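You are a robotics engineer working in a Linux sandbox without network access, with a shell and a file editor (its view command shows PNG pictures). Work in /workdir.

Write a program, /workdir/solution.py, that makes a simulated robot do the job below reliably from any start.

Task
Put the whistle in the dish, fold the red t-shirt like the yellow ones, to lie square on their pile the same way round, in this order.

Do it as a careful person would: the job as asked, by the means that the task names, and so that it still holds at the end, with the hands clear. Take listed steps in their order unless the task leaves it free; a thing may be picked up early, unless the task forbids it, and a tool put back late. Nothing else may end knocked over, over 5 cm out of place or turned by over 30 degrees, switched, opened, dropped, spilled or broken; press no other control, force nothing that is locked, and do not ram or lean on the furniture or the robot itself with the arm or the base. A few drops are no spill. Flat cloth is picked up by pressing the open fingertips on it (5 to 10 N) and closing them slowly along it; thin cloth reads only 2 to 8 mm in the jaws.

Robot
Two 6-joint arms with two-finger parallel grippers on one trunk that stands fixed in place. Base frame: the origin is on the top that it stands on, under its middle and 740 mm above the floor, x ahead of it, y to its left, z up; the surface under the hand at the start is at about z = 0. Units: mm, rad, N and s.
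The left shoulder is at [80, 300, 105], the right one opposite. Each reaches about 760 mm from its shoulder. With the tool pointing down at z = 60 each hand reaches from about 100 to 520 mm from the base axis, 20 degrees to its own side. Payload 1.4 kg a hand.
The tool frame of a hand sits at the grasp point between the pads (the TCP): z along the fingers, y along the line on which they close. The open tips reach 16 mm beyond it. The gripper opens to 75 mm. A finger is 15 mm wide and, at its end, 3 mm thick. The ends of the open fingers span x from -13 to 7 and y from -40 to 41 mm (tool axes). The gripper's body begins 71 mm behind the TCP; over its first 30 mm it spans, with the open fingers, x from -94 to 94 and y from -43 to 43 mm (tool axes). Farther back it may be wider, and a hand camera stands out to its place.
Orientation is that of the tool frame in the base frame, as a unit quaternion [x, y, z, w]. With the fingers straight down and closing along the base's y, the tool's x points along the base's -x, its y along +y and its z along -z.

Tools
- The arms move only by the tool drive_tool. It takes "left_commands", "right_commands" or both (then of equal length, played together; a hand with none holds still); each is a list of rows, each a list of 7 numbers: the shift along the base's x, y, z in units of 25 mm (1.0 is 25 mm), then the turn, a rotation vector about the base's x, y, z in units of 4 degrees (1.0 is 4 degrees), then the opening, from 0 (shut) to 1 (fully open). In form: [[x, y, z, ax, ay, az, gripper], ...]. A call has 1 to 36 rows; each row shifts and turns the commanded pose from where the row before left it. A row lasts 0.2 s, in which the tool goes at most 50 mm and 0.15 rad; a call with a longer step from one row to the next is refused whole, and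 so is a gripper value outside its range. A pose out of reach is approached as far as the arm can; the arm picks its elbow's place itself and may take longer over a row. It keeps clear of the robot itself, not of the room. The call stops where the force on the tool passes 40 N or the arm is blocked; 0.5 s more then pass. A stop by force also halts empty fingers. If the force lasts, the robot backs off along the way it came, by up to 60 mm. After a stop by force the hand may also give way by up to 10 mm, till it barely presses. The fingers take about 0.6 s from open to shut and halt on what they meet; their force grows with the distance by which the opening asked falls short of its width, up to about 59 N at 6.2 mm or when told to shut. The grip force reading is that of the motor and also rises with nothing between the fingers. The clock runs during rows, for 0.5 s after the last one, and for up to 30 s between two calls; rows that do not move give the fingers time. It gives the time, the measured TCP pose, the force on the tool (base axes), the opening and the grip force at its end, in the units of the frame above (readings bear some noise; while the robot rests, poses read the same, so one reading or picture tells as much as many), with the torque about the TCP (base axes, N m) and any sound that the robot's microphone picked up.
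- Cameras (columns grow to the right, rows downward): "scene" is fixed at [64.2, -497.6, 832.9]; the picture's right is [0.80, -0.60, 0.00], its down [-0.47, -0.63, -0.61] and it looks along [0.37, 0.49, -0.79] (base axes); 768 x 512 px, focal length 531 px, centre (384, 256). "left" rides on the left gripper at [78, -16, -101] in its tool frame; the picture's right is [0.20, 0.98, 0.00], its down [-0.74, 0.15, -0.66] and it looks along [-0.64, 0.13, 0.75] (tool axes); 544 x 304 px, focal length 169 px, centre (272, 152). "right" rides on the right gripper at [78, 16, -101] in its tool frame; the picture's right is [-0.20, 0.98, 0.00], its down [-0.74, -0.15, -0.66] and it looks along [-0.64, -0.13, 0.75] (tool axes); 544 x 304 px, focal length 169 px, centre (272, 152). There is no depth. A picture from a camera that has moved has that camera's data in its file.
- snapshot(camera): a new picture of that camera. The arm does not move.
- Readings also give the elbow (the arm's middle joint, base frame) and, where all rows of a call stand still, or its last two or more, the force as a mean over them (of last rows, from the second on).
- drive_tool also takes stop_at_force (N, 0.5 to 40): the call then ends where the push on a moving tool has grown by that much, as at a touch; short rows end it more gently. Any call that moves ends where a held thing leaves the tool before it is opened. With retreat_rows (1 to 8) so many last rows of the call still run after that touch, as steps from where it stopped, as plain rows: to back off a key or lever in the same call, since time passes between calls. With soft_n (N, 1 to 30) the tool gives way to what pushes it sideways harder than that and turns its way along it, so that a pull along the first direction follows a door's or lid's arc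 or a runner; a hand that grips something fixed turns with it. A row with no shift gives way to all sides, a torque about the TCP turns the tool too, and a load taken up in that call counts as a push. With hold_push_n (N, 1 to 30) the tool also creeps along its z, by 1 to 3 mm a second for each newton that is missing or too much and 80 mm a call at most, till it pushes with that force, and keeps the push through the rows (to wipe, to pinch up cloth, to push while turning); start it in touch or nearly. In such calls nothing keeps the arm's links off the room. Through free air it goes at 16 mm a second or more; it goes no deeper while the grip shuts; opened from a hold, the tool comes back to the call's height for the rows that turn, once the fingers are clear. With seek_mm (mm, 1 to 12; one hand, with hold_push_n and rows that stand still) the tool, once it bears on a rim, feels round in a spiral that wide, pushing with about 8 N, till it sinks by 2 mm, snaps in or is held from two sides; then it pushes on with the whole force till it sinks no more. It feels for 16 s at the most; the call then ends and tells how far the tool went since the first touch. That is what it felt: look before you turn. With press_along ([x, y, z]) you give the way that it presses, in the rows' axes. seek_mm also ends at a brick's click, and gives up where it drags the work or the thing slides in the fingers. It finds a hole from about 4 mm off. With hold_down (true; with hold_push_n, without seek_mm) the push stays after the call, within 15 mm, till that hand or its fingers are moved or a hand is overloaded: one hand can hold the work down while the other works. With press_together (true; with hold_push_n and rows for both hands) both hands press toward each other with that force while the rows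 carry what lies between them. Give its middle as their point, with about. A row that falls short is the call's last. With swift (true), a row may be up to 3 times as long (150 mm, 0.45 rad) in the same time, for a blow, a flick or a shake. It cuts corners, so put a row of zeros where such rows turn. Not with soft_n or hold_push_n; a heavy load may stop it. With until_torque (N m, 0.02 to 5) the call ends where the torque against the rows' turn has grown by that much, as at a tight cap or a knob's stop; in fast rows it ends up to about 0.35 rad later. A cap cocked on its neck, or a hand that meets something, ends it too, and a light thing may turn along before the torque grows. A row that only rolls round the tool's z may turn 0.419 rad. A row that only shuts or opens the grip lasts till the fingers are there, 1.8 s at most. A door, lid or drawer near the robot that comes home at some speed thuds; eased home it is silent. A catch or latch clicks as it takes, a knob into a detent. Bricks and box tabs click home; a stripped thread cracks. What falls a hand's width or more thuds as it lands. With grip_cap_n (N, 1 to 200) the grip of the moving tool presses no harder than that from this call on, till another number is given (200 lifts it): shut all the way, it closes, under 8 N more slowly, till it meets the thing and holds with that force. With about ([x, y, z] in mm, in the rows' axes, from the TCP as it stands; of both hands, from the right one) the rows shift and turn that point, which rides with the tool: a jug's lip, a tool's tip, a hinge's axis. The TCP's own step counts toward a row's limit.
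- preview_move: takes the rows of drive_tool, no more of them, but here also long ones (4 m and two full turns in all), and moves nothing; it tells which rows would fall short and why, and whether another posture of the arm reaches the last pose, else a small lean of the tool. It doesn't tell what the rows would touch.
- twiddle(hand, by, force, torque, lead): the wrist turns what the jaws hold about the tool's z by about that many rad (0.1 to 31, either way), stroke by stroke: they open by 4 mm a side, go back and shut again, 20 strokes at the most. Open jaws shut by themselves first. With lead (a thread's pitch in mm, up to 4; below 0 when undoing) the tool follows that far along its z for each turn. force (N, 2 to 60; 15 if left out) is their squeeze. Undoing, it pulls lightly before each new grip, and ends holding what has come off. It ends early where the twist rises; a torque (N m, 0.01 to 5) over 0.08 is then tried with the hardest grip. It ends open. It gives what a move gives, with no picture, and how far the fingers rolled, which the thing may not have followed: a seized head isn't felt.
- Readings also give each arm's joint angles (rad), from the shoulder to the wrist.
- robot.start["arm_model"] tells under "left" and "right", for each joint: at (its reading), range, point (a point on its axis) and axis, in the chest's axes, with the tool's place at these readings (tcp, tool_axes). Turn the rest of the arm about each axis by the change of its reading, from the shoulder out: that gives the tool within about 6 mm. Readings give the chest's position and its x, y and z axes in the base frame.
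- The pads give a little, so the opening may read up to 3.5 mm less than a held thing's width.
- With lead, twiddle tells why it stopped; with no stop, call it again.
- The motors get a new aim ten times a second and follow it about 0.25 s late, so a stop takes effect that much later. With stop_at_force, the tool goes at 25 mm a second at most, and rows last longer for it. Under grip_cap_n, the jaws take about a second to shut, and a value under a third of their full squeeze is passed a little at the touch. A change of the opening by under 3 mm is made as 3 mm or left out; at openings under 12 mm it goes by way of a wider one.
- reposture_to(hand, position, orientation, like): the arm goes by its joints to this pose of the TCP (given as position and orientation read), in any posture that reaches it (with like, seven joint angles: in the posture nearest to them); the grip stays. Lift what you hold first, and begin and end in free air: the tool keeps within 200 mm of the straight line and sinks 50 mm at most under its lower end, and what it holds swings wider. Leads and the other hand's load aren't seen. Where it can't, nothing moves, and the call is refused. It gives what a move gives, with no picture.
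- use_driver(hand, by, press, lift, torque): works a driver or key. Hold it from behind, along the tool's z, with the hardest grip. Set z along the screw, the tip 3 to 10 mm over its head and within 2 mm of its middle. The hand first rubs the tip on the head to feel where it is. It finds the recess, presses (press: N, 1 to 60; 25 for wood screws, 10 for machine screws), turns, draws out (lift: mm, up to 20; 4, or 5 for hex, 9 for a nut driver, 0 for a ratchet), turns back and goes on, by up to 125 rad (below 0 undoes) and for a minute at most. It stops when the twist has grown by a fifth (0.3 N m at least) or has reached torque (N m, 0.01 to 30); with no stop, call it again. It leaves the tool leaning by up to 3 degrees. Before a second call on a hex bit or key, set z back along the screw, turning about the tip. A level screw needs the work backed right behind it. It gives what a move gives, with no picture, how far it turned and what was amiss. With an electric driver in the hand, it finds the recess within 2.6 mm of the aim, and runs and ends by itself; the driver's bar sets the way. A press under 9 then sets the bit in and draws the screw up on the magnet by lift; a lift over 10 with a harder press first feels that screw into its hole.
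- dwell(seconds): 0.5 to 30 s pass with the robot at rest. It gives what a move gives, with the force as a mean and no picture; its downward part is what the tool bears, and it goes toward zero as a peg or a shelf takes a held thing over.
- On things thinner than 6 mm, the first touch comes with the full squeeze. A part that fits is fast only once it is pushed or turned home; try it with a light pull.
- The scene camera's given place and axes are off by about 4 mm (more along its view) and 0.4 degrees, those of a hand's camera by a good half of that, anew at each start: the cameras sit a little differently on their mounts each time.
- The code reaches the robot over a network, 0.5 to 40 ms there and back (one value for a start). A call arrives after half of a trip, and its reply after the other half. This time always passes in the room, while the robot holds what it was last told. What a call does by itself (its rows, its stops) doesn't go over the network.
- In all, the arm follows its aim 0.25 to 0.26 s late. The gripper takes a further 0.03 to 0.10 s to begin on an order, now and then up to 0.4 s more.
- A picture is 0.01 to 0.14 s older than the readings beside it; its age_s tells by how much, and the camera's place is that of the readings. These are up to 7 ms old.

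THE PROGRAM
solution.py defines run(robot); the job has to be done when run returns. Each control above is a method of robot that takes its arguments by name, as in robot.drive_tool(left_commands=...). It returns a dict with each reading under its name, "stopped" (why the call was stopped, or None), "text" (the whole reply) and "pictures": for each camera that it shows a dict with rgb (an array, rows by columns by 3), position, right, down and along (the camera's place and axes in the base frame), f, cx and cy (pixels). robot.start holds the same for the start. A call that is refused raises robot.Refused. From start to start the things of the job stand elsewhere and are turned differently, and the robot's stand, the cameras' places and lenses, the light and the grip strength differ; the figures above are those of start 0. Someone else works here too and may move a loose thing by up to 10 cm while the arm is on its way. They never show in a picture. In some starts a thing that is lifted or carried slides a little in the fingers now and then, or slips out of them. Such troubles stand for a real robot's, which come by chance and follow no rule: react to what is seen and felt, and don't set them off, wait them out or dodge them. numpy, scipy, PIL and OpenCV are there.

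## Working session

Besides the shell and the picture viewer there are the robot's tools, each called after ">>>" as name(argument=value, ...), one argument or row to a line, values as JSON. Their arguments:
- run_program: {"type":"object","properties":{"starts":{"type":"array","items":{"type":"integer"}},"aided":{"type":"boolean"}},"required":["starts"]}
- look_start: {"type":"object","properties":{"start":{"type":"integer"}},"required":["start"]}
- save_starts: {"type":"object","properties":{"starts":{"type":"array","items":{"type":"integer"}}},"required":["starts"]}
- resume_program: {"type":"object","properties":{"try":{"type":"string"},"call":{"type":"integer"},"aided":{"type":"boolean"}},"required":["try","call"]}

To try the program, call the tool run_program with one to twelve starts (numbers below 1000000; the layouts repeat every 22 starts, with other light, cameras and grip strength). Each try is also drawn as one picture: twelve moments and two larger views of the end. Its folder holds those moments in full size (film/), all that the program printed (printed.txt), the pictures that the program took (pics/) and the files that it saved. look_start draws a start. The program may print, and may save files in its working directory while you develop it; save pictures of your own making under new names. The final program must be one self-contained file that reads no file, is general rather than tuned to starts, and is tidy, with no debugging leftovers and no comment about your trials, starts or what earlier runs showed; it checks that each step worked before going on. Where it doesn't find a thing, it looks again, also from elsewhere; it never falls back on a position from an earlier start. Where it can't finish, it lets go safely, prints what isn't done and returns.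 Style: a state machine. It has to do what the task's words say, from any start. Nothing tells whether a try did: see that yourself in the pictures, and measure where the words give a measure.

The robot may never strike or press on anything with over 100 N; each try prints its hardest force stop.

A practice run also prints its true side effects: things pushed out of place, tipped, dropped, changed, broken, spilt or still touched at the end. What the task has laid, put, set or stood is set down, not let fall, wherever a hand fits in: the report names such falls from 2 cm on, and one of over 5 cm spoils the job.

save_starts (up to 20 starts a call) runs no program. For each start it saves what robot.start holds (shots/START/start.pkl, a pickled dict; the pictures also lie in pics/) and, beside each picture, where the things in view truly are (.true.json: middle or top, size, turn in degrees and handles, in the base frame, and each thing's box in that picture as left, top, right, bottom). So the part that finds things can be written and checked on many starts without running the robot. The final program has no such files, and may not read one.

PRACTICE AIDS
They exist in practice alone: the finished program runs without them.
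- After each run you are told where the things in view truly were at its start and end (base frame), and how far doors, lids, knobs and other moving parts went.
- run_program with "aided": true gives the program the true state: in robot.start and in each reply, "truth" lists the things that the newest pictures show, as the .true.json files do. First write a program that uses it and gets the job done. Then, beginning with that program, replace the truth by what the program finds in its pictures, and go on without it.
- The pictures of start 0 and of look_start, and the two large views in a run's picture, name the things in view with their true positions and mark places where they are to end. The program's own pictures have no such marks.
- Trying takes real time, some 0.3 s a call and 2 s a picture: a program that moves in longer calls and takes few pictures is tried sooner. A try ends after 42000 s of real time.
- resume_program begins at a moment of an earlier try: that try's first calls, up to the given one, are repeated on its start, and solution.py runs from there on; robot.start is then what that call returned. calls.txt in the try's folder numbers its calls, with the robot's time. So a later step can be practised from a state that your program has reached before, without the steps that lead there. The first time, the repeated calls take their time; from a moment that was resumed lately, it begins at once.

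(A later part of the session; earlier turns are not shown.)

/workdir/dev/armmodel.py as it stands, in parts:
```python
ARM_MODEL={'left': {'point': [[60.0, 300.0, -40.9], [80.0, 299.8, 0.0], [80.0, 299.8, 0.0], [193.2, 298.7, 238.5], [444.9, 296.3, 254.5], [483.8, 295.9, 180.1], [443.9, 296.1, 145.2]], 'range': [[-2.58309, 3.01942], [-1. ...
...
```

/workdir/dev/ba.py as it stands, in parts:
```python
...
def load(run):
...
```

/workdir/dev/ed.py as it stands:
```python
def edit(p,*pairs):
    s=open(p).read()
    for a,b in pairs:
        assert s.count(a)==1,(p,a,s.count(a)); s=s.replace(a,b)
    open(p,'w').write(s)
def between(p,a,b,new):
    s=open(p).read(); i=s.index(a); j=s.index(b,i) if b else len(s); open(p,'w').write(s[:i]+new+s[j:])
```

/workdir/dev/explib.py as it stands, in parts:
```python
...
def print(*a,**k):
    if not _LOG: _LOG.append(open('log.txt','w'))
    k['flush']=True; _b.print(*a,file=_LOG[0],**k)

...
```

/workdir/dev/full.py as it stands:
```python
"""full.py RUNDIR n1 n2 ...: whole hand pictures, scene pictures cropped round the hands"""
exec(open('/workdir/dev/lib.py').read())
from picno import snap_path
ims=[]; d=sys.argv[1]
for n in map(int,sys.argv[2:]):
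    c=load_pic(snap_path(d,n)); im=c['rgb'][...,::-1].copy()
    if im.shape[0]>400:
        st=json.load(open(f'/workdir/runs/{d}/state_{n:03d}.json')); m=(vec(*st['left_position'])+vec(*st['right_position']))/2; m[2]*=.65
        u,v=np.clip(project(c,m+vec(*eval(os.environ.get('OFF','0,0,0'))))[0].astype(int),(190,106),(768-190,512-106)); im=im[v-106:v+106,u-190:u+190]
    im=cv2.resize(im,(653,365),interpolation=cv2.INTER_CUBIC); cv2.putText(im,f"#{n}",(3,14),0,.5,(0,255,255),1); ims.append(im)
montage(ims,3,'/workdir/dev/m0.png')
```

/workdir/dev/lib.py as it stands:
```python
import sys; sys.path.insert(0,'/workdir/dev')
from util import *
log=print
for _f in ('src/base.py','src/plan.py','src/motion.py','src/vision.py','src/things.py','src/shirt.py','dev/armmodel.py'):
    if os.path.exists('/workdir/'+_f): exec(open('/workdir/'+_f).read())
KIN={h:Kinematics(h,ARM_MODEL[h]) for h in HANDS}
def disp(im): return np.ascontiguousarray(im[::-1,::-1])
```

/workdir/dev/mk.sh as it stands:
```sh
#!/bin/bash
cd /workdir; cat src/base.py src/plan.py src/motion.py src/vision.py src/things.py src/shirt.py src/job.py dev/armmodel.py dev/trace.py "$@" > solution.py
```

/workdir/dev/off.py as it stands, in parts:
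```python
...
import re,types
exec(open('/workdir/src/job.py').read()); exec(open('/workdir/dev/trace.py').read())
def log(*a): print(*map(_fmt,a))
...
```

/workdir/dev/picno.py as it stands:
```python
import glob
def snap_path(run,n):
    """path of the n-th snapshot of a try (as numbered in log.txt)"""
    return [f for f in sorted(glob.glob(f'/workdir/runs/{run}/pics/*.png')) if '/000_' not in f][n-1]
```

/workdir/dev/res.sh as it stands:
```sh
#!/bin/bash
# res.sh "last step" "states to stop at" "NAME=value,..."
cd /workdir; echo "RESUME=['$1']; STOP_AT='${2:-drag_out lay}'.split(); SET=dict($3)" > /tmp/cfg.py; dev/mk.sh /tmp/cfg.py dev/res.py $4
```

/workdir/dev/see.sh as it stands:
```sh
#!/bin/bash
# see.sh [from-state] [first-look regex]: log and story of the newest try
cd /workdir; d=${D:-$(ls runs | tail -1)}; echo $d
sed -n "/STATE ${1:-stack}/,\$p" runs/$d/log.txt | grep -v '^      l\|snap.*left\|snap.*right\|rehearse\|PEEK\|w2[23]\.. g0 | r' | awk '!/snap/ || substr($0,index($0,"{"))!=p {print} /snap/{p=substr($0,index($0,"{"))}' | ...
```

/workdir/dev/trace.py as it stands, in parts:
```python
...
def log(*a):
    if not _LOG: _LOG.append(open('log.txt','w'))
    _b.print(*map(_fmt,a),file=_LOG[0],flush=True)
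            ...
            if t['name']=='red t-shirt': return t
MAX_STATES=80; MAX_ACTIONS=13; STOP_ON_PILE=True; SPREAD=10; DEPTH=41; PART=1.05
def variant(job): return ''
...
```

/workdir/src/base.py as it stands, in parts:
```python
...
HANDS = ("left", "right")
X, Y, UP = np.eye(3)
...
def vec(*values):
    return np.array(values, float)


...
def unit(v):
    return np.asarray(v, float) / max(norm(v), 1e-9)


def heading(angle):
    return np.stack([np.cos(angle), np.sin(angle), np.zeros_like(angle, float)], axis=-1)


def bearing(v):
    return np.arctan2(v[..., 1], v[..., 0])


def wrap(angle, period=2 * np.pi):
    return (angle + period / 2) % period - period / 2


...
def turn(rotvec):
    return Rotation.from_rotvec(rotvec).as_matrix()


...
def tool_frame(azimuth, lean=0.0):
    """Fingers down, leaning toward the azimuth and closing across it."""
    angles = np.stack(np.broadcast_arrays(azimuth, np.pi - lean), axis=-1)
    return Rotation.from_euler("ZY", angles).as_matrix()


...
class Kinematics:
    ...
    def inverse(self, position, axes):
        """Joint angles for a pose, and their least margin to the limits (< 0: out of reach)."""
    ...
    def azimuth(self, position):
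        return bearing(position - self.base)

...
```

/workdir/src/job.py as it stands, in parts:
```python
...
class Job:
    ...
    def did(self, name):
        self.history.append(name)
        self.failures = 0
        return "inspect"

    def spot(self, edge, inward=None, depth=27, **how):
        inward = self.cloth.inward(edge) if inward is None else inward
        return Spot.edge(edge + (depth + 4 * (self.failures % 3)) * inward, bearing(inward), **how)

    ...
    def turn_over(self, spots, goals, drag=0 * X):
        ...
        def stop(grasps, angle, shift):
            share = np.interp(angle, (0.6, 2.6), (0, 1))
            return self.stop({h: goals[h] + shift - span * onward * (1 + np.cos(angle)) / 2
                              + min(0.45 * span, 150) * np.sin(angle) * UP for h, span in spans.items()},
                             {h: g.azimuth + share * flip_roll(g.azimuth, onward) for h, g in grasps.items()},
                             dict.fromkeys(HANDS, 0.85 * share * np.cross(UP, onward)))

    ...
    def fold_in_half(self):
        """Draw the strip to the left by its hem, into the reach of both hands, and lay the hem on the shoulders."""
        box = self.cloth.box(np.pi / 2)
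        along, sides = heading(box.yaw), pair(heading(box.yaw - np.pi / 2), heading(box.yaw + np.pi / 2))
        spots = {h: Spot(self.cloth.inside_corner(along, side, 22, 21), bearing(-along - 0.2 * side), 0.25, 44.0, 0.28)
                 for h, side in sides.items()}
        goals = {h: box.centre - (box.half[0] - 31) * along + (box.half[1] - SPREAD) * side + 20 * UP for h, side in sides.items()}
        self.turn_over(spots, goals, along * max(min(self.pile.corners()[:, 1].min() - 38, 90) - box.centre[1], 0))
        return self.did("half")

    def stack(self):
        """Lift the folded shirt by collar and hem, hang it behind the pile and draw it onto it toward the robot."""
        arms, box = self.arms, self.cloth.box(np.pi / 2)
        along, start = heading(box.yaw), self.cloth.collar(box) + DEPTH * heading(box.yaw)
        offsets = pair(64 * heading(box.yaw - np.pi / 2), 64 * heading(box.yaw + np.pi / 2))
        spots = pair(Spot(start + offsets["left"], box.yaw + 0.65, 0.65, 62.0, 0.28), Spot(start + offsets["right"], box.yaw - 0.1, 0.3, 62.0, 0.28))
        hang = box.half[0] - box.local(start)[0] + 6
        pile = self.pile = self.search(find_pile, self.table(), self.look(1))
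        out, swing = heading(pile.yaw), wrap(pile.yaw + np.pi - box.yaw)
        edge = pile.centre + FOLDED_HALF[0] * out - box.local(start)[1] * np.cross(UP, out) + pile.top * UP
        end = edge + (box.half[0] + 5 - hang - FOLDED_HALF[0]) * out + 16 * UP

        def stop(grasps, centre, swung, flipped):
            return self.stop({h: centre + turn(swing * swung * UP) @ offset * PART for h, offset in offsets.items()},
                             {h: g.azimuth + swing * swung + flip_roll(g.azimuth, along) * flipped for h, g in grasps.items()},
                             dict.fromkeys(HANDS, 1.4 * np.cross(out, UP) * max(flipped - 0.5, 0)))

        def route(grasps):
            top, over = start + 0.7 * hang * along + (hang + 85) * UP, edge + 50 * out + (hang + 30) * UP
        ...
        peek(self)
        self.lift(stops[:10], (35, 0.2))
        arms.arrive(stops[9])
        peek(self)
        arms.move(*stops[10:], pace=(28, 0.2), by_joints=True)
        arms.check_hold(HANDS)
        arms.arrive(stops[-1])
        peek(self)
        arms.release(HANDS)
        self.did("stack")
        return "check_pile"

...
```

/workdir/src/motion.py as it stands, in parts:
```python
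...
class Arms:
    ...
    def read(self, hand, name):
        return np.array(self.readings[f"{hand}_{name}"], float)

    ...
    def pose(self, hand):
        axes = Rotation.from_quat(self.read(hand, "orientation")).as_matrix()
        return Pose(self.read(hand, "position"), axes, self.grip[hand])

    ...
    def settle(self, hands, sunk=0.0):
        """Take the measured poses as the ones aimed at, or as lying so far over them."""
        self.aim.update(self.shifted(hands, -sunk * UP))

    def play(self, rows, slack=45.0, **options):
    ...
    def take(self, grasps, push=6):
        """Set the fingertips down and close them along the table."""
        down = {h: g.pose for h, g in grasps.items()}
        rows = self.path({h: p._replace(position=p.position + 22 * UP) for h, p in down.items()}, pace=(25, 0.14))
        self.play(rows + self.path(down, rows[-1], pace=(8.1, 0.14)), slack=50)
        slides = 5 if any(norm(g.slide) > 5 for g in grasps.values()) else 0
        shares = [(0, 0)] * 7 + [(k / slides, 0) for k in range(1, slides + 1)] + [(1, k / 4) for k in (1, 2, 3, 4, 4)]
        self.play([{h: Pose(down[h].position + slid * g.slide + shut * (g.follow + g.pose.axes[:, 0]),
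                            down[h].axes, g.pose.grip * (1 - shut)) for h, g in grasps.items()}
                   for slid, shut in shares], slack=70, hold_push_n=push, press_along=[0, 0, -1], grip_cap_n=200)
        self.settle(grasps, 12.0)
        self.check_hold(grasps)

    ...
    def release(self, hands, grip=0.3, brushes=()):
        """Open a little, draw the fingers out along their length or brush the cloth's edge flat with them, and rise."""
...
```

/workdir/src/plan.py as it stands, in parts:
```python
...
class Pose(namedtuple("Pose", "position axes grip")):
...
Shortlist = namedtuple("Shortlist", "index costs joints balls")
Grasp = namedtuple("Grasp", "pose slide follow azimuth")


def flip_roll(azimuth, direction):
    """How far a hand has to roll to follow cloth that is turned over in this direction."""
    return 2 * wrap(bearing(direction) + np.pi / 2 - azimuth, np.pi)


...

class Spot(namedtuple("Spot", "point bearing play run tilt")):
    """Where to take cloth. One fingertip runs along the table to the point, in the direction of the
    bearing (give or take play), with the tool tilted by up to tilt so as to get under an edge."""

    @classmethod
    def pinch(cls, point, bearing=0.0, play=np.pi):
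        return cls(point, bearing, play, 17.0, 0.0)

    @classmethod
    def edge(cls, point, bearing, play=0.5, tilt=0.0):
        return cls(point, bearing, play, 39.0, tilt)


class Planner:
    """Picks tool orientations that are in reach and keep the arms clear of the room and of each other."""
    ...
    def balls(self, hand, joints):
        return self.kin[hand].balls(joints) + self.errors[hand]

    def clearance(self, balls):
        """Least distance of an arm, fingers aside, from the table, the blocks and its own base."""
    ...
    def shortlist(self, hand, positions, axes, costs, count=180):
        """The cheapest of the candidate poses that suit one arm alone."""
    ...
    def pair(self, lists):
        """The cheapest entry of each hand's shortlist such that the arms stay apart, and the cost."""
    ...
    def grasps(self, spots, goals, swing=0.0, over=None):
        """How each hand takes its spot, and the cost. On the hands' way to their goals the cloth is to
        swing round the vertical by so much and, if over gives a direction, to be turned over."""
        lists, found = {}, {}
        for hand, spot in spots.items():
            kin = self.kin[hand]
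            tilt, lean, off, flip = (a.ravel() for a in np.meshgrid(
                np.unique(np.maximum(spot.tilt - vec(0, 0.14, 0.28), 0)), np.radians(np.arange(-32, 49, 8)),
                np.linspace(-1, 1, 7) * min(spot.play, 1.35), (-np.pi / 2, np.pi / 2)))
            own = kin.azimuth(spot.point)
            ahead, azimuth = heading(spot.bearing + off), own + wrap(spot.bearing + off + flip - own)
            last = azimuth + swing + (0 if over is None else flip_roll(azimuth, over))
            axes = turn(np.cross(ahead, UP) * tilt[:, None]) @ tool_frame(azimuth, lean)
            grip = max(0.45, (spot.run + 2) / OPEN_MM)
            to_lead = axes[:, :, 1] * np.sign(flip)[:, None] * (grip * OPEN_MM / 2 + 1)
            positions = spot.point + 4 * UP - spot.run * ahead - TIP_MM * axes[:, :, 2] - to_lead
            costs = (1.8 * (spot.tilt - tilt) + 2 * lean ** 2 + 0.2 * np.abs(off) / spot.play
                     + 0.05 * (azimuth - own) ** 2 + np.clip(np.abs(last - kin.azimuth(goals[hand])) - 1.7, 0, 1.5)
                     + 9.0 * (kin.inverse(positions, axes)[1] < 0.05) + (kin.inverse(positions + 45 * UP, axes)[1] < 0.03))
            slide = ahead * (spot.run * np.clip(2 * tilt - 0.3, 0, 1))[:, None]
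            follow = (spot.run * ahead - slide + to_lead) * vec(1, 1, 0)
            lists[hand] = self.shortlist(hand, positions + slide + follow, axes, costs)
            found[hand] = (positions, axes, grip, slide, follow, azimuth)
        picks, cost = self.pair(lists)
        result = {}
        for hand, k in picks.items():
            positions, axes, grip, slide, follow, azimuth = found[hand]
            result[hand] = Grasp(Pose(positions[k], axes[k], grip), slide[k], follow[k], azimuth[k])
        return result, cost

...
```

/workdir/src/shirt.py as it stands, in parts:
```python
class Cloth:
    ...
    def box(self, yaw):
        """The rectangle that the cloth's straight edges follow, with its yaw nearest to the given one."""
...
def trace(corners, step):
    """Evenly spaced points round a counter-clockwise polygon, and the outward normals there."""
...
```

```bash
cd /workdir && cat > /tmp/t1.py <<'E'
exec(open('/workdir/dev/lib.py').read())
for hand,pts,bs in (('left',((305,-87),(305,-140),(305,-210)),range(90,200,15)),('right',((165,-87),(165,-140),(165,-210)),range(-15,120,15))):
  kin=KIN[hand]; P=Planner(ARM_MODEL)
  for p in pts:
    print(hand,p); own=kin.azimuth(vec(*p,0))
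    for flip in (-np.pi/2,np.pi/2):
      out=[]
      for b in bs:
        b=np.radians(b); ahead=heading(b); az=own+wrap(b+flip-own); best='   -    '
        for tilt in np.arange(0,.91,.1):
            lean=np.radians(np.arange(-48,61,6)); axes=turn(np.cross(ahead,UP)*tilt)@tool_frame(az,lean)
            ok=np.ones(len(lean),bool)
            for d in (0*X,-25*ahead,-25*ahead+45*UP):
                q,m=kin.inverse(vec(*p,4)+d-16*axes[:,:,2],axes); ok&=(m>.05)&(P.clearance(kin.balls(q))>8)
            if ok.any(): best=f'{tilt:.1f}/{np.degrees(lean[ok][np.abs(lean[ok]).argmin()]):3.0f} '
        out.append(f'{np.degrees(b):.0f}:{best}')
      print('   flip',round(flip,1),*out)
E
python3 /tmp/t1.py
```

```text
left (305, -87)
   flip -1.6 90:0.3/ 42  105:0.1/ 36  120:   -     135:0.0/  0  150:0.2/-24  165:   -     180:   -     195:   -    
   flip 1.6 90:0.3/-30  105:0.1/-24  120:   -     135:0.0/ 18  150:0.3/ 48  165:0.6/ 48  180:0.9/ 42  195:0.9/ 30 
left (305, -140)
   flip -1.6 90:0.0/ 36  105:   -     120:   -     135:   -     150:0.1/-24  165:   -     180:   -     195:   -    
   flip 1.6 90:0.1/-30  105:   -     120:   -     135:   -     150:0.1/ 42  165:0.4/ 48  180:0.8/ 48  195:0.9/ 36 
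left (305, -210)
   flip -1.6 90:   -     105:   -     120:   -     135:   -     150:   -     165:   -     180:   -     195:   -    
   flip 1.6 90:   -     105:   -     120:   -     135:   -     150:   -     165:0.0/ 42  180:0.6/ 48  195:0.9/ 42 
right (165, -87)
   flip -1.6 -15:   -     0:   -     15:0.1/-30  30:0.4/-12  45:0.5/  0  60:0.7/-12  75:0.9/ -6  90:0.9/  0  105:0.9/  0 
   flip 1.6 -15:0.5/-18  0:0.4/  6  15:0.7/ 30  30:0.8/ 12  45:0.9/  0  60:0.8/-12  75:0.7/-18  90:0.5/ -6  105:0.3/-24 
right (165, -140)
   flip -1.6 -15:   -     0:   -     15:0.0/-12  30:0.3/  0  45:0.5/-24  60:0.7/-18  75:0.7/  0  90:0.6/  6  105:0.7/-18 
   flip 1.6 -15:0.5/-18  0:0.3/-12  15:0.2/ -6  30:0.4/  6  45:0.5/  0  60:0.5/-12  75:0.4/-24  90:0.2/ -6  105:   -    
right (165, -210)
   flip -1.6 -15:   -     0:   -     15:   -     30:   -     45:0.3/-30  60:0.3/-12  75:0.2/  0  90:0.2/-30  105:0.3/-30 
   flip 1.6 -15:0.0/-30  0:   -     15:0.0/  0  30:0.1/-12  45:0.0/-24  60:   -     75:   -     90:   -     105:   -    
```

```bash
cd /workdir && python3 - <<'E'
import json,glob
for r in ('045','046'):
  for f in sorted(glob.glob(f'runs/{r}_start153/state_*.json')):
    s=json.load(open(f))
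    if s['camera']=='scene' and int(f[-8:-5])>27: print(r,f[-8:-5],[(t['middle'],t.get('turn',t.get('turned'))) for t in s['truth'] if 'yellow' in t['name']], [ {k:v for k,v in t.items() if k not in('box','own_corners')} for t in s['truth'] if 'red' in t['name']])
E
sed -n '/STATE fold_in_half/,/STATE stack/p' runs/046_start153/log.txt | cut -c1-170 | grep -v "left $\|right $"
```

```text
STATE fold_in_half
[18] w27 t254.3 | l [326, -100, 92] F[0, -1, 1] w22.8 g0 | r [167, -95, 88] F[-2, 0, 1] w23.2 g0 
  rehearse left 1 [-3.21,3.91,-0]
  rehearse right 1 [-6.05,6.77,-0]
[21] w32 t257.1 | l [334, -11, 87] F[1, 0, -1] w45.6 g0 | r [187, -25, 78] F[-1, 2, 1] w46.0 g0 
  aim left [-3,-0,-0] wrong 0 3927
  aim right [0,0,0] wrong 0 3574
[24] w40 t259.4 | l [333, -19, 30] F[0, 0, 0] w45.6 g0 | r [185, -27, 21] F[-1, 0, 4] w46.0 g0 
[25] w71 t263.4 | l [323, -33, 22] F[0, 3, 5] w3.2 g9 | r [190, -35, 20] F[-1, 1, 6] w4.0 g10 
turn [[321,-37,0],[184,-39,-0]] {left:[316,-413,20] right:[155,-403,20]} [19.08,317,0] 1.23 0.62
      l [332,-22,11] z[-0,-0.30,-1] y[0.50,0.80,-0.30] r [188,-26,4] z[0.10,0,-1] y[0.10,-1,0]
      l [334,-74,105] z[0.10,-0.50,-0.90] y[0.50,0.80,-0.40] r [176,-77,105] z[0.10,0.10,-1] y[-0.10,-1,-0.10]
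      l [335,-32,105] z[0.10,-0.30,-0.90] y[0.50,0.80,-0.30] r [179,-35,105] z[0.10,0.10,-1] y[-0.10,-1,-0.10]
      l [337,9,105] z[0.10,-0.20,-1] y[0.50,0.90,-0.10] r [182,6,105] z[-0,0.10,-1] y[-0,-1,-0.10]
      l [340,51,105] z[0.10,-0.10,-1] y[0.50,0.90,-0] r [184,48,105] z[-0,0.20,-1] y[-0,-1,-0.20]
      l [342,93,105] z[0.10,-0.10,-1] y[0.50,0.90,-0] r [187,90,105] z[-0,0.20,-1] y[0,-1,-0.20]
      l [345,135,105] z[0.10,-0.10,-1] y[0.50,0.90,-0] r [189,131,105] z[-0,0.40,-0.90] y[0,-0.90,-0.40]
      l [348,177,105] z[0.10,-0.10,-1] y[0.50,0.90,-0] r [192,173,105] z[-0,0.50,-0.90] y[0.10,-0.90,-0.50]
      l [350,220,105] z[0.10,-0.10,-1] y[0.50,0.90,-0] r [194,215,105] z[-0,0.60,-0.80] y[0.10,-0.80,-0.60]
      l [353,262,105] z[0.10,0.10,-1] y[0.50,0.90,0.10] r [197,257,105] z[-0.20,0.70,-0.70] y[0,-0.70,-0.70]
      l [353,262,105] z[0.10,0.10,-1] y[0.50,0.90,0.10] r [197,257,105] z[-0.20,0.70,-0.70] y[0,-0.70,-0.70]
      l [351,219,139] z[0.10,0.10,-1] y[0.30,0.90,0.10] r [195,215,139] z[0,0.70,-0.70] y[0.10,-0.70,-0.70]
      l [348,164,162] z[0.20,0,-1] y[0.20,1,0.10] r [192,162,162] z[0,0.70,-0.80] y[0,-0.80,-0.70]
      l [345,102,170] z[0.20,-0,-1] y[0,1,-0] r [190,103,170] z[0.10,0.70,-0.70] y[-0,-0.70,-0.70]
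      l [342,41,163] z[0.30,0.10,-0.90] y[0.20,1,0.10] r [187,44,163] z[0.20,0.70,-0.70] y[0,-0.70,-0.70]
      l [340,-14,142] z[0.30,0,-1] y[0.10,1,0] r [184,-9,142] z[0.10,0.80,-0.60] y[-0,-0.60,-0.80]
      l [339,-59,109] z[0.30,0,-0.90] y[-0.10,1,-0] r [182,-53,109] z[0.20,0.80,-0.60] y[-0,-0.60,-0.80]
      l [339,-88,67] z[0.30,0.10,-0.90] y[-0.10,1,0] r [181,-81,67] z[0.20,0.70,-0.70] y[-0,-0.70,-0.70]
      l [338,-99,20] z[0.10,-0,-1] y[-0.10,1,-0.10] r [180,-92,20] z[0.10,0.60,-0.80] y[-0.10,-0.80,-0.60]
[26] w90 t265.1 | l [330, -67, 111] F[0, 1, 0] w3.2 g9 | r [175, -91, 117] F[0, 1, -1] w3.6 g7 
[27] w123 t269.1 | l [348, 257, 124] F[-1, 0, -1] w3.2 g9 | r [199, 245, 126] F[1, 0, 1] w3.6 g7 
[28] snap 18 scene {own_corners:[[233,276,127],[318,268,115],[194,-10,21],[263,26,7]] neck:[236,-107,2] lies_open:0.47 top_z:135}
dragged [19.08,317,0] [-22,10,0] 0.86 1
PEEK 19
[29] snap 19 scene {own_corners:[[233,276,127],[318,268,115],[194,-10,21],[263,26,7]] neck:[236,-107,2] lies_open:0.47 top_z:135}
[32] w168 t273.9 | l [307, -93, 46] F[-1, 1, 0] w3.2 g8 | r [150, -94, 38] F[1, 1, 1] w3.6 g7 
[33] w179 t274.8 | l [308, -94, 39] F[0, 0, 0] w3.2 g8 | r [152, -92, 31] F[0, 0, 1] w3.6 g7 
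[34] w187 t275.6 | l [310, -93, 34] F[1, -2, 2] w3.2 g8 | r [153, -93, 30] F[0, 2, 0] w3.6 g6 
PEEK 22
[35] snap 22 scene {own_corners:[[183,-103,23],[287,-102,9],[195,-10,15],[263,26,6]] neck:[236,-110,2] lies_open:0.27 top_z:40}
[38] w212 t278.2 | l [311, -126, 86] F[1, -4, 2] w22.0 g0 | r [148, -129, 89] F[0, 0, 0] w22.4 g0 
STATE inspect
[39] w215 t282.2 | l [391, 201, 468] F[0, 0, 1] w22.0 g0 | r [254, -554, 370] F[0, 1, -3] w22.4 g0 
[40] snap 25 scene {own_corners:[[183,-105,20],[283,-101,8],[195,-9,15],[263,26,6]] neck:[236,-111,2] lies_open:0.28 top_z:40}
LOOK 2 call 42 [half] hem right -0.03 area 42069 print 0 hidden 0.00 trust [1,1,1]
squared <230,-4 85d 221x193> [10.85,4.35] 0.97
STATE stackTraceback (most recent call last):
  File "<stdin>", line 5, in <module>
KeyError: 'middle'
```

```bash
cd /workdir && python3 - <<'E'
import json,glob
for r in ('045','046'):
  for f in sorted(glob.glob(f'runs/{r}_start153/state_*.json')):
    s=json.load(open(f))
    if s['camera']=='scene' and int(f[-8:-5])>34: print(r,f[-8:-5],[{k:v for k,v in t.items() if k not in('box','name')} for t in s['truth'] if 'yellow' in t['name']][:1])
print([t for t in s['truth'] if 'red' in t['name']])
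E
```

```text
045 035 [{'centre': [292.0, 282.0, 39.0], 'size': [189.0, 229.0, 21.0], 'yaw': 92.0, 'tilt': 0, 'foot_top_z': [29.0, 50.0]}]
045 038 [{'centre': [292.0, 282.0, 39.0], 'size': [189.0, 229.0, 21.0], 'yaw': 92.0, 'tilt': 0, 'foot_top_z': [29.0, 50.0]}]
045 041 [{'centre': [292.0, 282.0, 39.0], 'size': [189.0, 229.0, 21.0], 'yaw': 92.0, 'tilt': 0, 'foot_top_z': [29.0, 50.0]}]
045 044 [{'centre': [292.0, 282.0, 39.0], 'size': [189.0, 229.0, 21.0], 'yaw': 92.0, 'tilt': 0, 'foot_top_z': [29.0, 50.0]}]
045 047 [{'centre': [292.0, 282.0, 39.0], 'size': [189.0, 229.0, 21.0], 'yaw': 92.0, 'tilt': 0, 'foot_top_z': [29.0, 50.0]}]
046 035 [{'centre': [292.0, 282.0, 39.0], 'size': [189.0, 229.0, 21.0], 'yaw': 92.0, 'tilt': 0, 'foot_top_z': [29.0, 50.0]}]
046 038 [{'centre': [292.0, 282.0, 39.0], 'size': [189.0, 229.0, 21.0], 'yaw': 92.0, 'tilt': 0, 'foot_top_z': [29.0, 50.0]}]
046 041 [{'centre': [275.0, 284.0, 39.0], 'size': [189.0, 229.0, 21.0], 'yaw': 92.0, 'tilt': 0, 'foot_top_z': [29.0, 50.0]}]
046 044 [{'centre': [275.0, 284.0, 39.0], 'size': [189.0, 229.0, 21.0], 'yaw': 92.0, 'tilt': 0, 'foot_top_z': [29.0, 50.0]}]
046 047 [{'centre': [275.0, 284.0, 39.0], 'size': [189.0, 229.0, 21.0], 'yaw': 92.0, 'tilt': 0, 'foot_top_z': [29.0, 50.0]}]
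[{'name': 'red t-shirt', 'centre': [306.0, 282.0, 66.0], 'corners': [[194.0, 355.0, 56.0], [206.0, 184.0, 62.0], [392.0, 214.0, 68.0], [360.0, 377.0, 80.0]], 'top_z': 113.0, 'own_corners': [[184.0, 236.0, 59.0], [223.0, 321.0, 70.0], [302.0, 269.0, 60.0], [325.0, 322.0, 68.0]], 'lies_open': 0.26, 'neck': [227.0, 232.0, 85.0]}]
```

```bash
cd /workdir && grep "PEEK\|^stack" runs/045_start153/log.txt; python3 dev/full.py 045_start153 36 37 38 39 40 41 42 43 48
```

```text
PEEK 19
PEEK 22
stack [[299,-86,0],[165,-76,-0]] 189 <296,277 0d 220x187> [223,277,66] 0.78 0.16
PEEK 35
PEEK 38
PEEK 41
```

View /workdir/dev/m0.png

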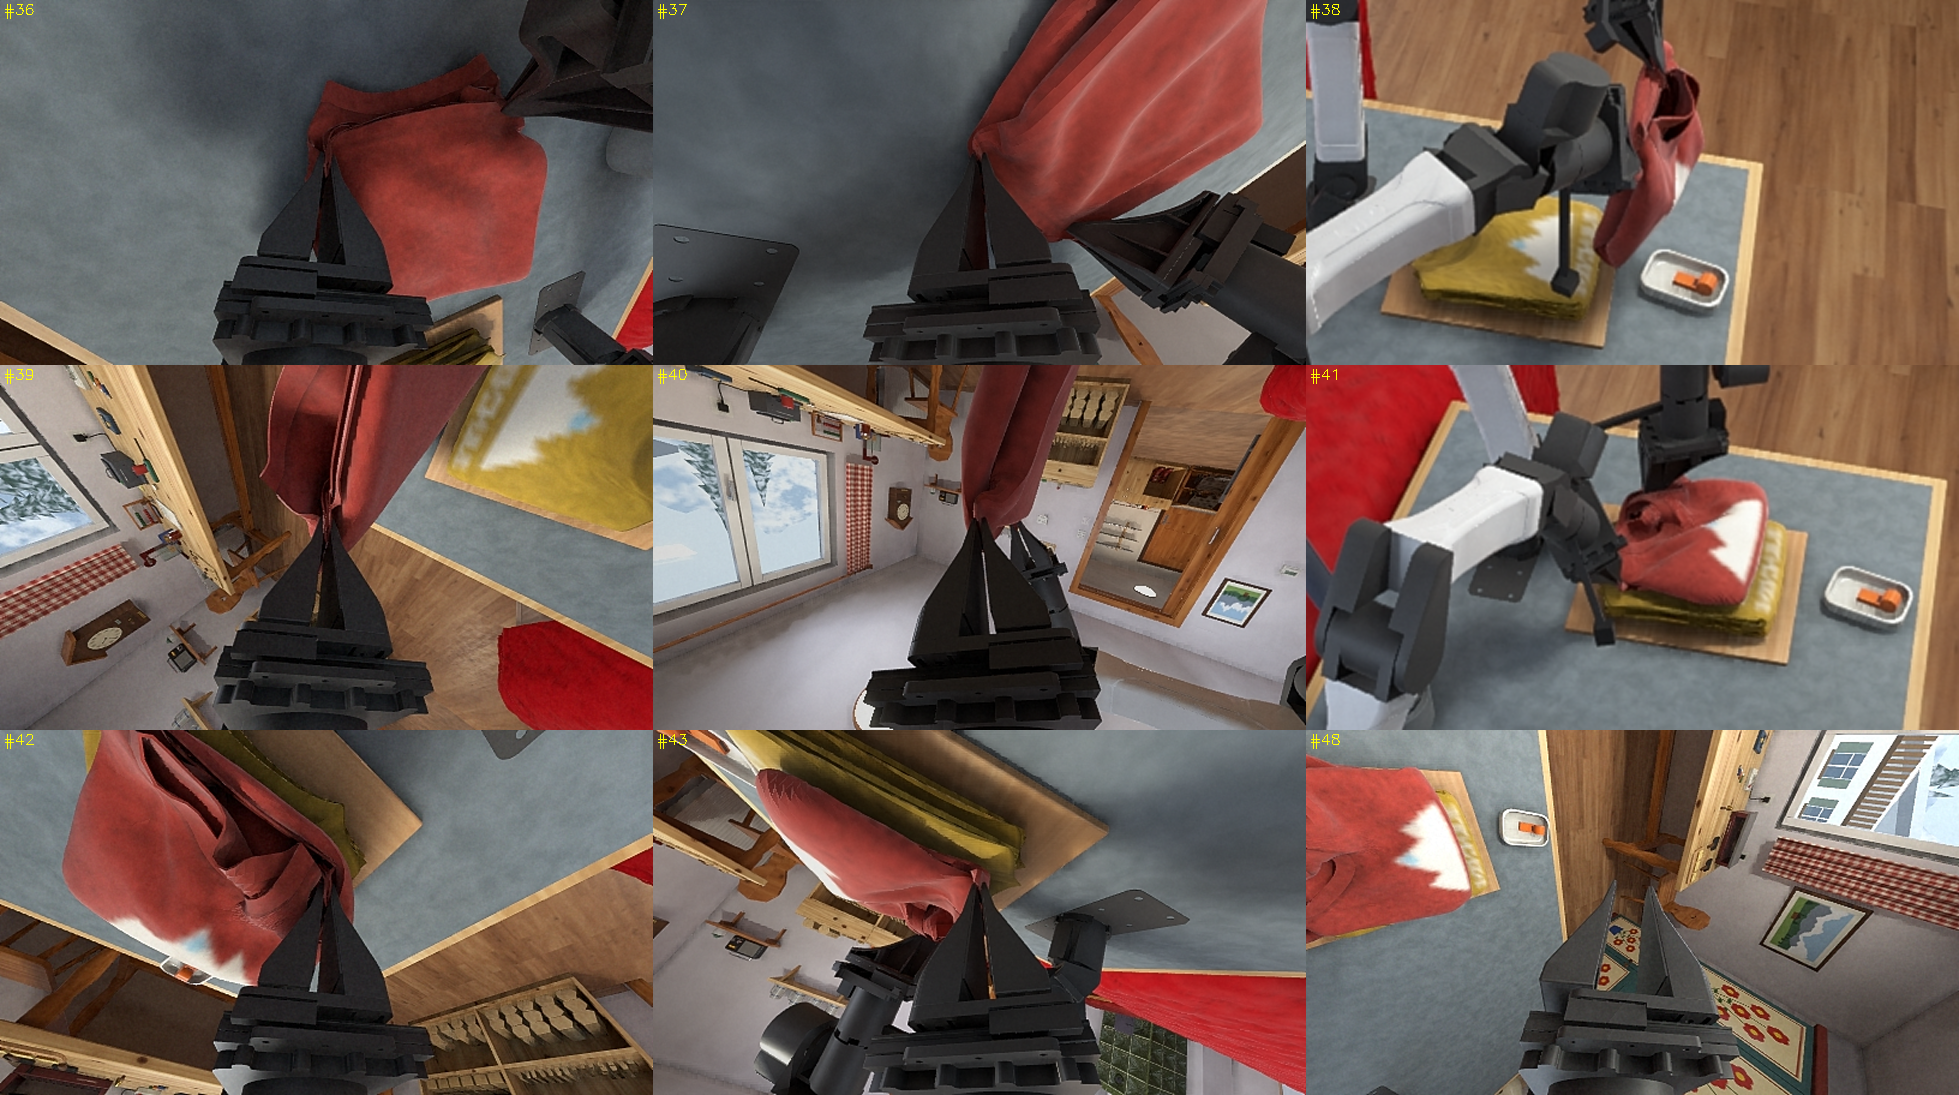

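```bash
cd /workdir && cp -r src dev/old/src_046 && cat > /tmp/e.py <<'E'
from ed import *
edit('src/plan.py',
('Grasp = namedtuple("Grasp", "pose slide follow azimuth")','Grasp = namedtuple("Grasp", "pose follow azimuth")'),
('"point bearing play run tilt")','"point bearing play run tilts")'),
('with the tool tilted by up to tilt so as to get under an edge."""','while the other one stands on the cloth. The tool takes one of the tilts,\n    the first if it can, so that the running finger stays down however thick the cloth is."""'),
('17.0, 0.0)','17.0, (0.0,))'),
('39.0, tilt)','39.0, (tilt, tilt / 2, 0.0) if tilt else (0.0,))'),
('np.unique(np.maximum(spot.tilt - vec(0, 0.14, 0.28), 0)), np.radians(np.arange(-32, 49, 8)),\n                np.linspace(-1, 1, 7) * min(spot.play, 1.35), (-np.pi / 2, np.pi / 2)))',
 'spot.tilts, np.radians(np.arange(-32, 49, 8)), np.linspace(-1, 1, 7) * min(spot.play, 1.35),\n                (-np.pi / 2, np.pi / 2)))'),
('1.8 * (spot.tilt - tilt)','1.8 * (spot.tilts[0] - tilt)'),
('''            slide = ahead * (spot.run * np.clip(2 * tilt - 0.3, 0, 1))[:, None]
            follow = (spot.run * ahead - slide + to_lead) * vec(1, 1, 0)
            lists[hand] = self.shortlist(hand, positions + slide + follow, axes, costs)
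            found[hand] = (positions, axes, grip, slide, follow, azimuth)''',
'''            follow = (spot.run * ahead + to_lead) * vec(1, 1, 0)
            lists[hand] = self.shortlist(hand, positions + follow, axes, costs)
            found[hand] = (positions, axes, grip, follow, azimuth)'''),
('positions, axes, grip, slide, follow, azimuth = found','positions, axes, grip, follow, azimuth = found'),
('grip), slide[k], follow[k]','grip), follow[k]'))
between('src/motion.py','        slides = 5 if','        self.settle(grasps, 12.0)',
'''        self.play([{h: Pose(down[h].position + shut * (g.follow + g.pose.axes[:, 0]), down[h].axes, g.pose.grip * (1 - shut))
                    for h, g in grasps.items()} for shut in [0] * 7 + [0.25, 0.5, 0.75, 1, 1]],
                  slack=70, hold_push_n=push, press_along=[0, 0, -1], grip_cap_n=200)
''')
edit('src/job.py',
('0.25, 44.0, 0.28)','0.25, 44.0, (0.28, 0.14, 0))'),
('(box.half[0] - 31) * along','(box.half[0] - HEM) * along'),
('''        offsets = pair(64 * heading(box.yaw - np.pi / 2), 64 * heading(box.yaw + np.pi / 2))
        spots = pair(Spot(start + offsets["left"], box.yaw + 0.65, 0.65, 62.0, 0.28), Spot(start + offsets["right"], box.yaw - 0.1, 0.3, 62.0, 0.28))
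''','''        offsets = pair(66 * heading(box.yaw - np.pi / 2), 66 * heading(box.yaw + np.pi / 2))
        spots = pair(Spot(start + offsets["left"], box.yaw + 1.3, 0.5, 42.0, (0.5, 0.4)),
                     Spot(start + offsets["right"], box.yaw - 0.6, 0.45, 46.0, (0.4, 0.3)))
'''),
('''* out + 16 * UP''','''* out + 20 * UP'''),
('''        arms.release(HANDS)
        self.did("stack")''','''        arms.release(HANDS, brushes={h: unit(turn(swing * UP) @ offset - 100 * out) for h, offset in offsets.items()})
        self.did("stack")'''))
edit('dev/trace.py',('DEPTH=41','DEPTH=32; HEM=24'))
E
cat dev/ed.py; PYTHONPATH=dev python3 /tmp/e.py; sed -n '/def take/,/check_hold(grasps)/p' src/motion.py; dev/res.sh "second side" "" ""
for p in 292,282 285,215 255,109; do echo PILE $p; PILE=$p STEP=10 PYTHONDONTWRITEBYTECODE=1 python3 dev/mock.py; grep "TROUBLE\|^turn" /tmp/mock/log.txt;  grep -A17 "^stack" /tmp/mock/log.txt | sed -n '1,3p;6p;12p;18p'; done
```

```text
def edit(p,*pairs):
    s=open(p).read()
    for a,b in pairs:
        assert s.count(a)==1,(p,a,s.count(a)); s=s.replace(a,b)
    open(p,'w').write(s)
def between(p,a,b,new):
    s=open(p).read(); i=s.index(a); j=s.index(b,i) if b else len(s); open(p,'w').write(s[:i]+new+s[j:])
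    def take(self, grasps, push=6):
        """Set the fingertips down and close them along the table."""
        down = {h: g.pose for h, g in grasps.items()}
        rows = self.path({h: p._replace(position=p.position + 22 * UP) for h, p in down.items()}, pace=(25, 0.14))
        self.play(rows + self.path(down, rows[-1], pace=(8.1, 0.14)), slack=50)
        self.play([{h: Pose(down[h].position + shut * (g.follow + g.pose.axes[:, 0]), down[h].axes, g.pose.grip * (1 - shut))
                    for h, g in grasps.items()} for shut in [0] * 7 + [0.25, 0.5, 0.75, 1, 1]],
                  slack=70, hold_push_n=push, press_along=[0, 0, -1], grip_cap_n=200)
        self.settle(grasps, 12.0)
        self.check_hold(grasps)
PILE 292,282
turn [[321,-29,0],[183,-22,-0]] {left:[309,-410,20] right:[149,-400,20]} [17.96,305,0] 1.38 0.08
stack [[302,-103,0],[170,-95,0]] 203 <290,279 0d 222x190> [207,279,70] 1.62 0
      l [323,-99,15] z[-0.40,-0.50,-0.80] y[0.90,0.10,-0.50] r [156,-113,14] z[0.20,0.30,-0.90] y[0.60,0.70,0.40]
      l [305,-98,58] z[-0.20,-0.40,-0.90] y[0.90,0.30,-0.40] r [167,-89,58] z[0.20,0.30,-0.90] y[0.50,0.80,0.40]
      l [314,38,288] z[0.40,-0.40,-0.80] y[0.10,0.90,-0.40] r [175,47,288] z[0.20,0.80,-0.50] y[0,0.50,0.90]
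      l [455,349,226] z[0.50,0.10,-0.80] y[-0.90,0,-0.50] r [454,210,226] z[0.20,0.90,-0.40] y[-0.80,-0,-0.60]
      l [207,349,70] z[0.30,0,-0.90] y[-0.80,-0.60,-0.30] r [207,210,70] z[0.20,0.40,-0.90] y[-0.60,-0.70,-0.50]
PILE 285,215
turn [[321,-29,0],[183,-22,-0]] {left:[309,-410,20] right:[149,-400,20]} [17.29,294,0] 1.40 0.14
stack [[303,-105,0],[171,-98,0]] 203 <284,209 0d 225x195> [200,210,70] 2.09 0
      l [324,-102,15] z[-0.40,-0.50,-0.80] y[0.90,0.20,-0.50] r [157,-116,14] z[0.20,0.30,-0.90] y[0.60,0.70,0.40]
      l [306,-100,58] z[-0.20,-0.40,-0.90] y[0.90,0.30,-0.40] r [168,-92,58] z[0.20,0.30,-0.90] y[0.50,0.80,0.40]
      l [314,37,288] z[0.30,-0.50,-0.80] y[0.10,0.80,-0.60] r [176,45,288] z[0.20,0.70,-0.70] y[0,0.70,0.70]
      l [449,279,226] z[0.50,0.10,-0.80] y[-0.80,0,-0.50] r [448,141,226] z[0.20,0.80,-0.50] y[-0.80,-0.10,-0.50]
      l [201,279,70] z[0.20,0,-1] y[-1,-0.20,-0.20] r [200,141,70] z[0.40,0.30,-0.90] y[-0.50,-0.70,-0.50]
PILE 255,109
MOCK step 11 call 52: arms 97 (row 0/5) pile 60 self -2
MOCK step 11 call 53: arms 70 (row 11/12) pile 60 self 1
turn [[320,-59,0],[182,-50,-0]] {left:[309,-439,20] right:[149,-430,20]} [12.34,213,0] 2.00 0.10
stack [[301,-211,0],[169,-203,0]] 203 <256,100 0d 220x198> [173,100,70] 2.81 0
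      l [323,-208,15] z[-0.30,-0.70,-0.70] y[0.90,0.10,-0.50] r [155,-221,14] z[0.10,0.40,-0.90] y[0.60,0.70,0.40]
      l [305,-206,58] z[-0,-0.60,-0.80] y[0.90,0.30,-0.20] r [167,-197,58] z[0,0.50,-0.90] y[0.50,0.80,0.40]
      l [313,-70,288] z[0.30,-0.60,-0.70] y[0.10,0.80,-0.60] r [175,-61,288] z[0.20,0.80,-0.60] y[-0.40,0.60,0.70]
      l [421,169,226] z[0.50,-0,-0.90] y[-0.90,0,-0.50] r [421,31,226] z[0.40,0.80,-0.50] y[-0.70,-0,-0.70]
      l [173,169,70] z[0.30,0,-0.90] y[-0.80,0.50,-0.30] r [173,31,70] z[0.30,0.80,-0.50] y[-0.70,-0.20,-0.70]
```

```bash
cd /workdir && cat > /tmp/e.py <<'E'
from ed import *
edit('src/plan.py',
('"pose follow azimuth")','"pose follow azimuth bearing")'),
('''def flip_roll(azimuth, direction):
    """How far a hand has to roll to follow cloth that is turned over in this direction."""
    return 2 * wrap(bearing(direction) + np.pi / 2 - azimuth, np.pi)''',
'''def flip_roll(run_bearing, direction):
    """How far a hand has to roll to follow an edge that it has taken when that is turned over in this direction."""
    return 2 * wrap(bearing(direction) - run_bearing)'''),
('flip_roll(azimuth, over)','flip_roll(spot.bearing + off, over)'),
('(positions, axes, grip, follow, azimuth)','(positions, axes, grip, follow, azimuth, spot.bearing + off)'),
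('positions, axes, grip, follow, azimuth = found','positions, axes, grip, *rest = found'),
('grip), follow[k], azimuth[k])','grip), *(values[k] for values in rest))'))
edit('src/job.py',('flip_roll(g.azimuth, onward)','flip_roll(g.bearing, onward)'),('flip_roll(g.azimuth, along)','flip_roll(g.bearing, along)'),
('box.yaw + 1.3, 0.5, 42.0','box.yaw + 1.2, 0.42, 42.0'))
E
PYTHONPATH=dev python3 /tmp/e.py; dev/res.sh "second side" "" ""
cat > dev/m3.sh <<'E'
#!/bin/bash
cd /workdir; for p in ${PILES:-292,282 285,215 255,109}; do echo PILE $p; PILE=$p STEP=${STEP:-11} PYTHONDONTWRITEBYTECODE=1 python3 dev/mock.py; grep "TROUBLE\|^turn" /tmp/mock/log.txt;  grep -A17 "^stack" /tmp/mock/log.txt | sed -n "${L:-1,3p;6p;12p;18p}"; done
E
chmod +x dev/m3.sh; STEP=10 dev/m3.sh
```

```text
PILE 292,282
turn [[321,-29,0],[183,-22,-0]] {left:[309,-410,20] right:[149,-400,20]} [17.96,305,0] 1.38 0.08
stack [[302,-103,0],[170,-95,0]] 203 <290,279 0d 222x190> [207,279,70] 2.49 0.19
      l [324,-103,15] z[-0.40,-0.50,-0.70] y[0.90,-0,-0.50] r [156,-113,14] z[0.20,0.30,-0.90] y[0.60,0.70,0.40]
      l [305,-98,58] z[-0.20,-0.40,-0.90] y[0.90,-0.40,-0.10] r [167,-89,58] z[0.20,0.30,-0.90] y[0.80,0.50,0.30]
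      l [314,38,288] z[0.30,-0.40,-0.90] y[0.40,-0.80,0.50] r [175,47,288] z[0.40,0.80,-0.50] y[0.30,0.30,0.90]
      l [455,349,226] z[0.50,0.10,-0.80] y[0.90,-0,0.50] r [454,210,226] z[0.50,0.80,-0.30] y[-0.80,0.30,-0.50]
      l [207,349,70] z[0.40,-0.10,-0.90] y[0.90,0.10,0.30] r [207,210,70] z[0.30,0.70,-0.60] y[-0.60,-0.40,-0.70]
PILE 285,215
turn [[321,-29,0],[183,-22,-0]] {left:[309,-410,20] right:[149,-400,20]} [17.29,294,0] 1.40 0.14
stack [[303,-105,0],[171,-98,0]] 203 <284,209 0d 225x195> [200,210,70] 2.31 0.18
      l [325,-105,15] z[-0.40,-0.50,-0.70] y[0.90,-0,-0.50] r [157,-116,14] z[0.20,0.30,-0.90] y[0.60,0.70,0.40]
      l [306,-100,58] z[-0.20,-0.40,-0.90] y[0.90,-0.30,-0.10] r [168,-92,58] z[0.20,0.30,-0.90] y[0.80,0.50,0.30]
      l [314,37,288] z[0.30,-0.40,-0.90] y[0.40,-0.80,0.50] r [176,45,288] z[0.40,0.80,-0.50] y[0.30,0.30,0.90]
      l [449,279,226] z[0.50,0.10,-0.80] y[0.80,-0,0.50] r [448,141,226] z[0.50,0.80,-0.40] y[-0.80,0.30,-0.50]
      l [200,279,70] z[0.20,0,-1] y[0.90,-0.50,0.20] r [200,141,70] z[0.10,0.80,-0.60] y[-0.80,-0.40,-0.50]
PILE 255,109
MOCK step 11 call 53: arms 100 (row 0/5) pile 59 self -3
MOCK step 11 call 54: arms 74 (row 11/12) pile 58 self 1
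turn [[320,-59,0],[182,-50,-0]] {left:[309,-439,20] right:[149,-430,20]} [12.34,213,0] 2.00 0.10
stack [[301,-211,0],[169,-203,0]] 203 <256,100 0d 220x198> [173,100,70] 2.37 0.06
      l [323,-212,15] z[-0.30,-0.70,-0.60] y[0.90,-0,-0.50] r [155,-222,14] z[0.10,0.40,-0.90] y[0.60,0.70,0.40]
      l [305,-206,58] z[-0.20,-0.60,-0.70] y[1,-0,-0.20] r [166,-198,58] z[0.20,0.30,-0.90] y[0.50,0.80,0.40]
      l [313,-70,288] z[0.20,-0.60,-0.70] y[0.60,-0.50,0.60] r [175,-61,288] z[0.20,0.90,-0.40] y[-0,0.40,0.90]
      l [421,169,226] z[0.60,-0.10,-0.80] y[0.80,-0,0.60] r [421,31,226] z[0.30,0.80,-0.60] y[-0.80,-0.10,-0.50]
      l [173,169,70] z[0.50,0.10,-0.90] y[0.30,-0.90,0.10] r [173,31,70] z[-0,0.60,-0.80] y[-0.70,-0.60,-0.40]
```

>>> resume_program(
  try="043_start153",
  call=150,
  aided=true,
)

```text
start 153: the program ran to its end; ended at 326 s after 77 calls; force stops 0; side effects: none; picture: runs/047_start153/film.png
truly, at the start (base frame, mm): whistle middle [483.0, 165.0, 11.0], turned 97.0 degrees; dish top [510.0, 302.0, 4.0], turned 168.0 degrees; red t-shirt middle [359.0, -272.0, 28.0], its own corners (two of the hem, then the upper outer ends) [[376.0, -214.0, 36.0], [385.0, -271.0, 1.0], [338.0, -322.0, 1.0], [343.0, -165.0, 15.0]], the middle of its top edge [300.0, -259.0, 2.0], 20% lying open; folded yellow t-shirt middle [292.0, 282.0, 39.0], turned 92.0 degrees; folded yellow t-shirt middle [286.0, 284.0, 18.0], turned 91.0 degrees; laundry board middle [291.0, 284.0, 4.0], turned 92.0 degrees; dish middle [510.0, 302.0, 9.0], turned 168.0 degrees
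truly, at the end (base frame, mm): whistle middle [523.0, 301.0, 15.0], turned -13.0 degrees; dish top [510.0, 302.0, 4.0], turned 168.0 degrees; red t-shirt middle [358.0, 230.0, 48.0], its own corners (two of the hem, then the upper outer ends) [[219.0, 185.0, 52.0], [247.0, 329.0, 70.0], [378.0, 173.0, 40.0], [407.0, 236.0, 51.0]], the middle of its top edge [455.0, 130.0, 2.0], 40% lying open; folded yellow t-shirt middle [292.0, 282.0, 39.0], turned 92.0 degrees
Not done: the red t-shirt does not lie neatly folded on the pile.
```

```bash
cd /workdir && dev/see.sh stack half 2>&1 | tail -80
```

```text
047_start153
STATE stack
[43] snap 28 scene {own_corners:[[190,-120,18],[290,-116,8],[196,-17,15],[266,21,6]] neck:[238,-115,2] lies_open:0.28 top_z:36}
[49] w237 t293.2 | l [333, -87, 82] F[1, -1, 1] w44.0 g0 | r [156, -124, 94] F[2, -1, 2] w48.0 g0 
  aim left [-3,-0,0] wrong 0 4588
  aim right [-2,3,0] wrong 0 4054
[52] w244 t295.2 | l [329, -98, 39] F[0, 0, 0] w44.0 g0 | r [156, -119, 28] F[-1, 1, 1] w48.0 g0 
[53] w271 t298.2 | l [313, -101, 22] F[1, -1, 3] w2.0 g51 | r [172, -97, 19] F[0, -2, 4] w2.0 g51 
stack [[301,-96,0],[169,-91,0]] 197 <296,277 0d 220x187> [212,280,70] 2.48 0.27
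[54] snap 35 scene {own_corners:[[196,-110,11],[275,-117,6],[196,-12,14],[266,22,6]] neck:[228,-109,2] lies_open:0.26 top_z:36}
[57] w302 t300.1 | l [301, -83, 61] F[0, 1, 0] w1.6 g51 | r [165, -104, 72] F[0, 0, -2] w2.0 g51 
[58] w354 t306.0 | l [453, 346, 245] F[-1, -1, 0] w1.6 g51 | r [456, 193, 232] F[-3, -4, -3] w1.6 g50 
[59] w363 t306.9 | l [453, 351, 232] F[2, 0, 1] w1.6 g51 | r [457, 195, 226] F[-1, -2, -1] w1.6 g51 
[60] snap 38 scene {own_corners:[[503,192,208],[487,349,188],[372,178,41],[413,233,42]] neck:[436,114,2] lies_open:0.26 top_z:227}
[63] w396 t310.0 | l [216, 350, 99] F[0, 0, 1] w1.6 g51 | r [214, 194, 81] F[0, 2, 1] w1.6 g51 
[64] w407 t310.9 | l [207, 351, 85] F[0, 0, 2] w1.6 g51 | r [214, 194, 81] F[0, 0, -1] w1.6 g51 
[65] snap 41 scene {own_corners:[[220,183,80],[246,335,81],[378,172,40],[407,237,51]] neck:[455,130,2] lies_open:0.39 top_z:97}
STATE check_pile
[70] snap 44 scene {own_corners:[[219,185,52],[247,329,70],[378,173,40],[407,236,51]] neck:[455,130,2] lies_open:0.40 top_z:96}
ON PILE <343,224 -38d 354x202> <296,277 0d 220x187> [[134,-11.88],[-83,41],[41,-70],[9.95,148]] [21,9.81] 0.84 False
LOOK 3 call 76 [stack] hem right -0.06 area 63206 print 0 hidden 0.00 trust [1,1,1,1,1,1]
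```

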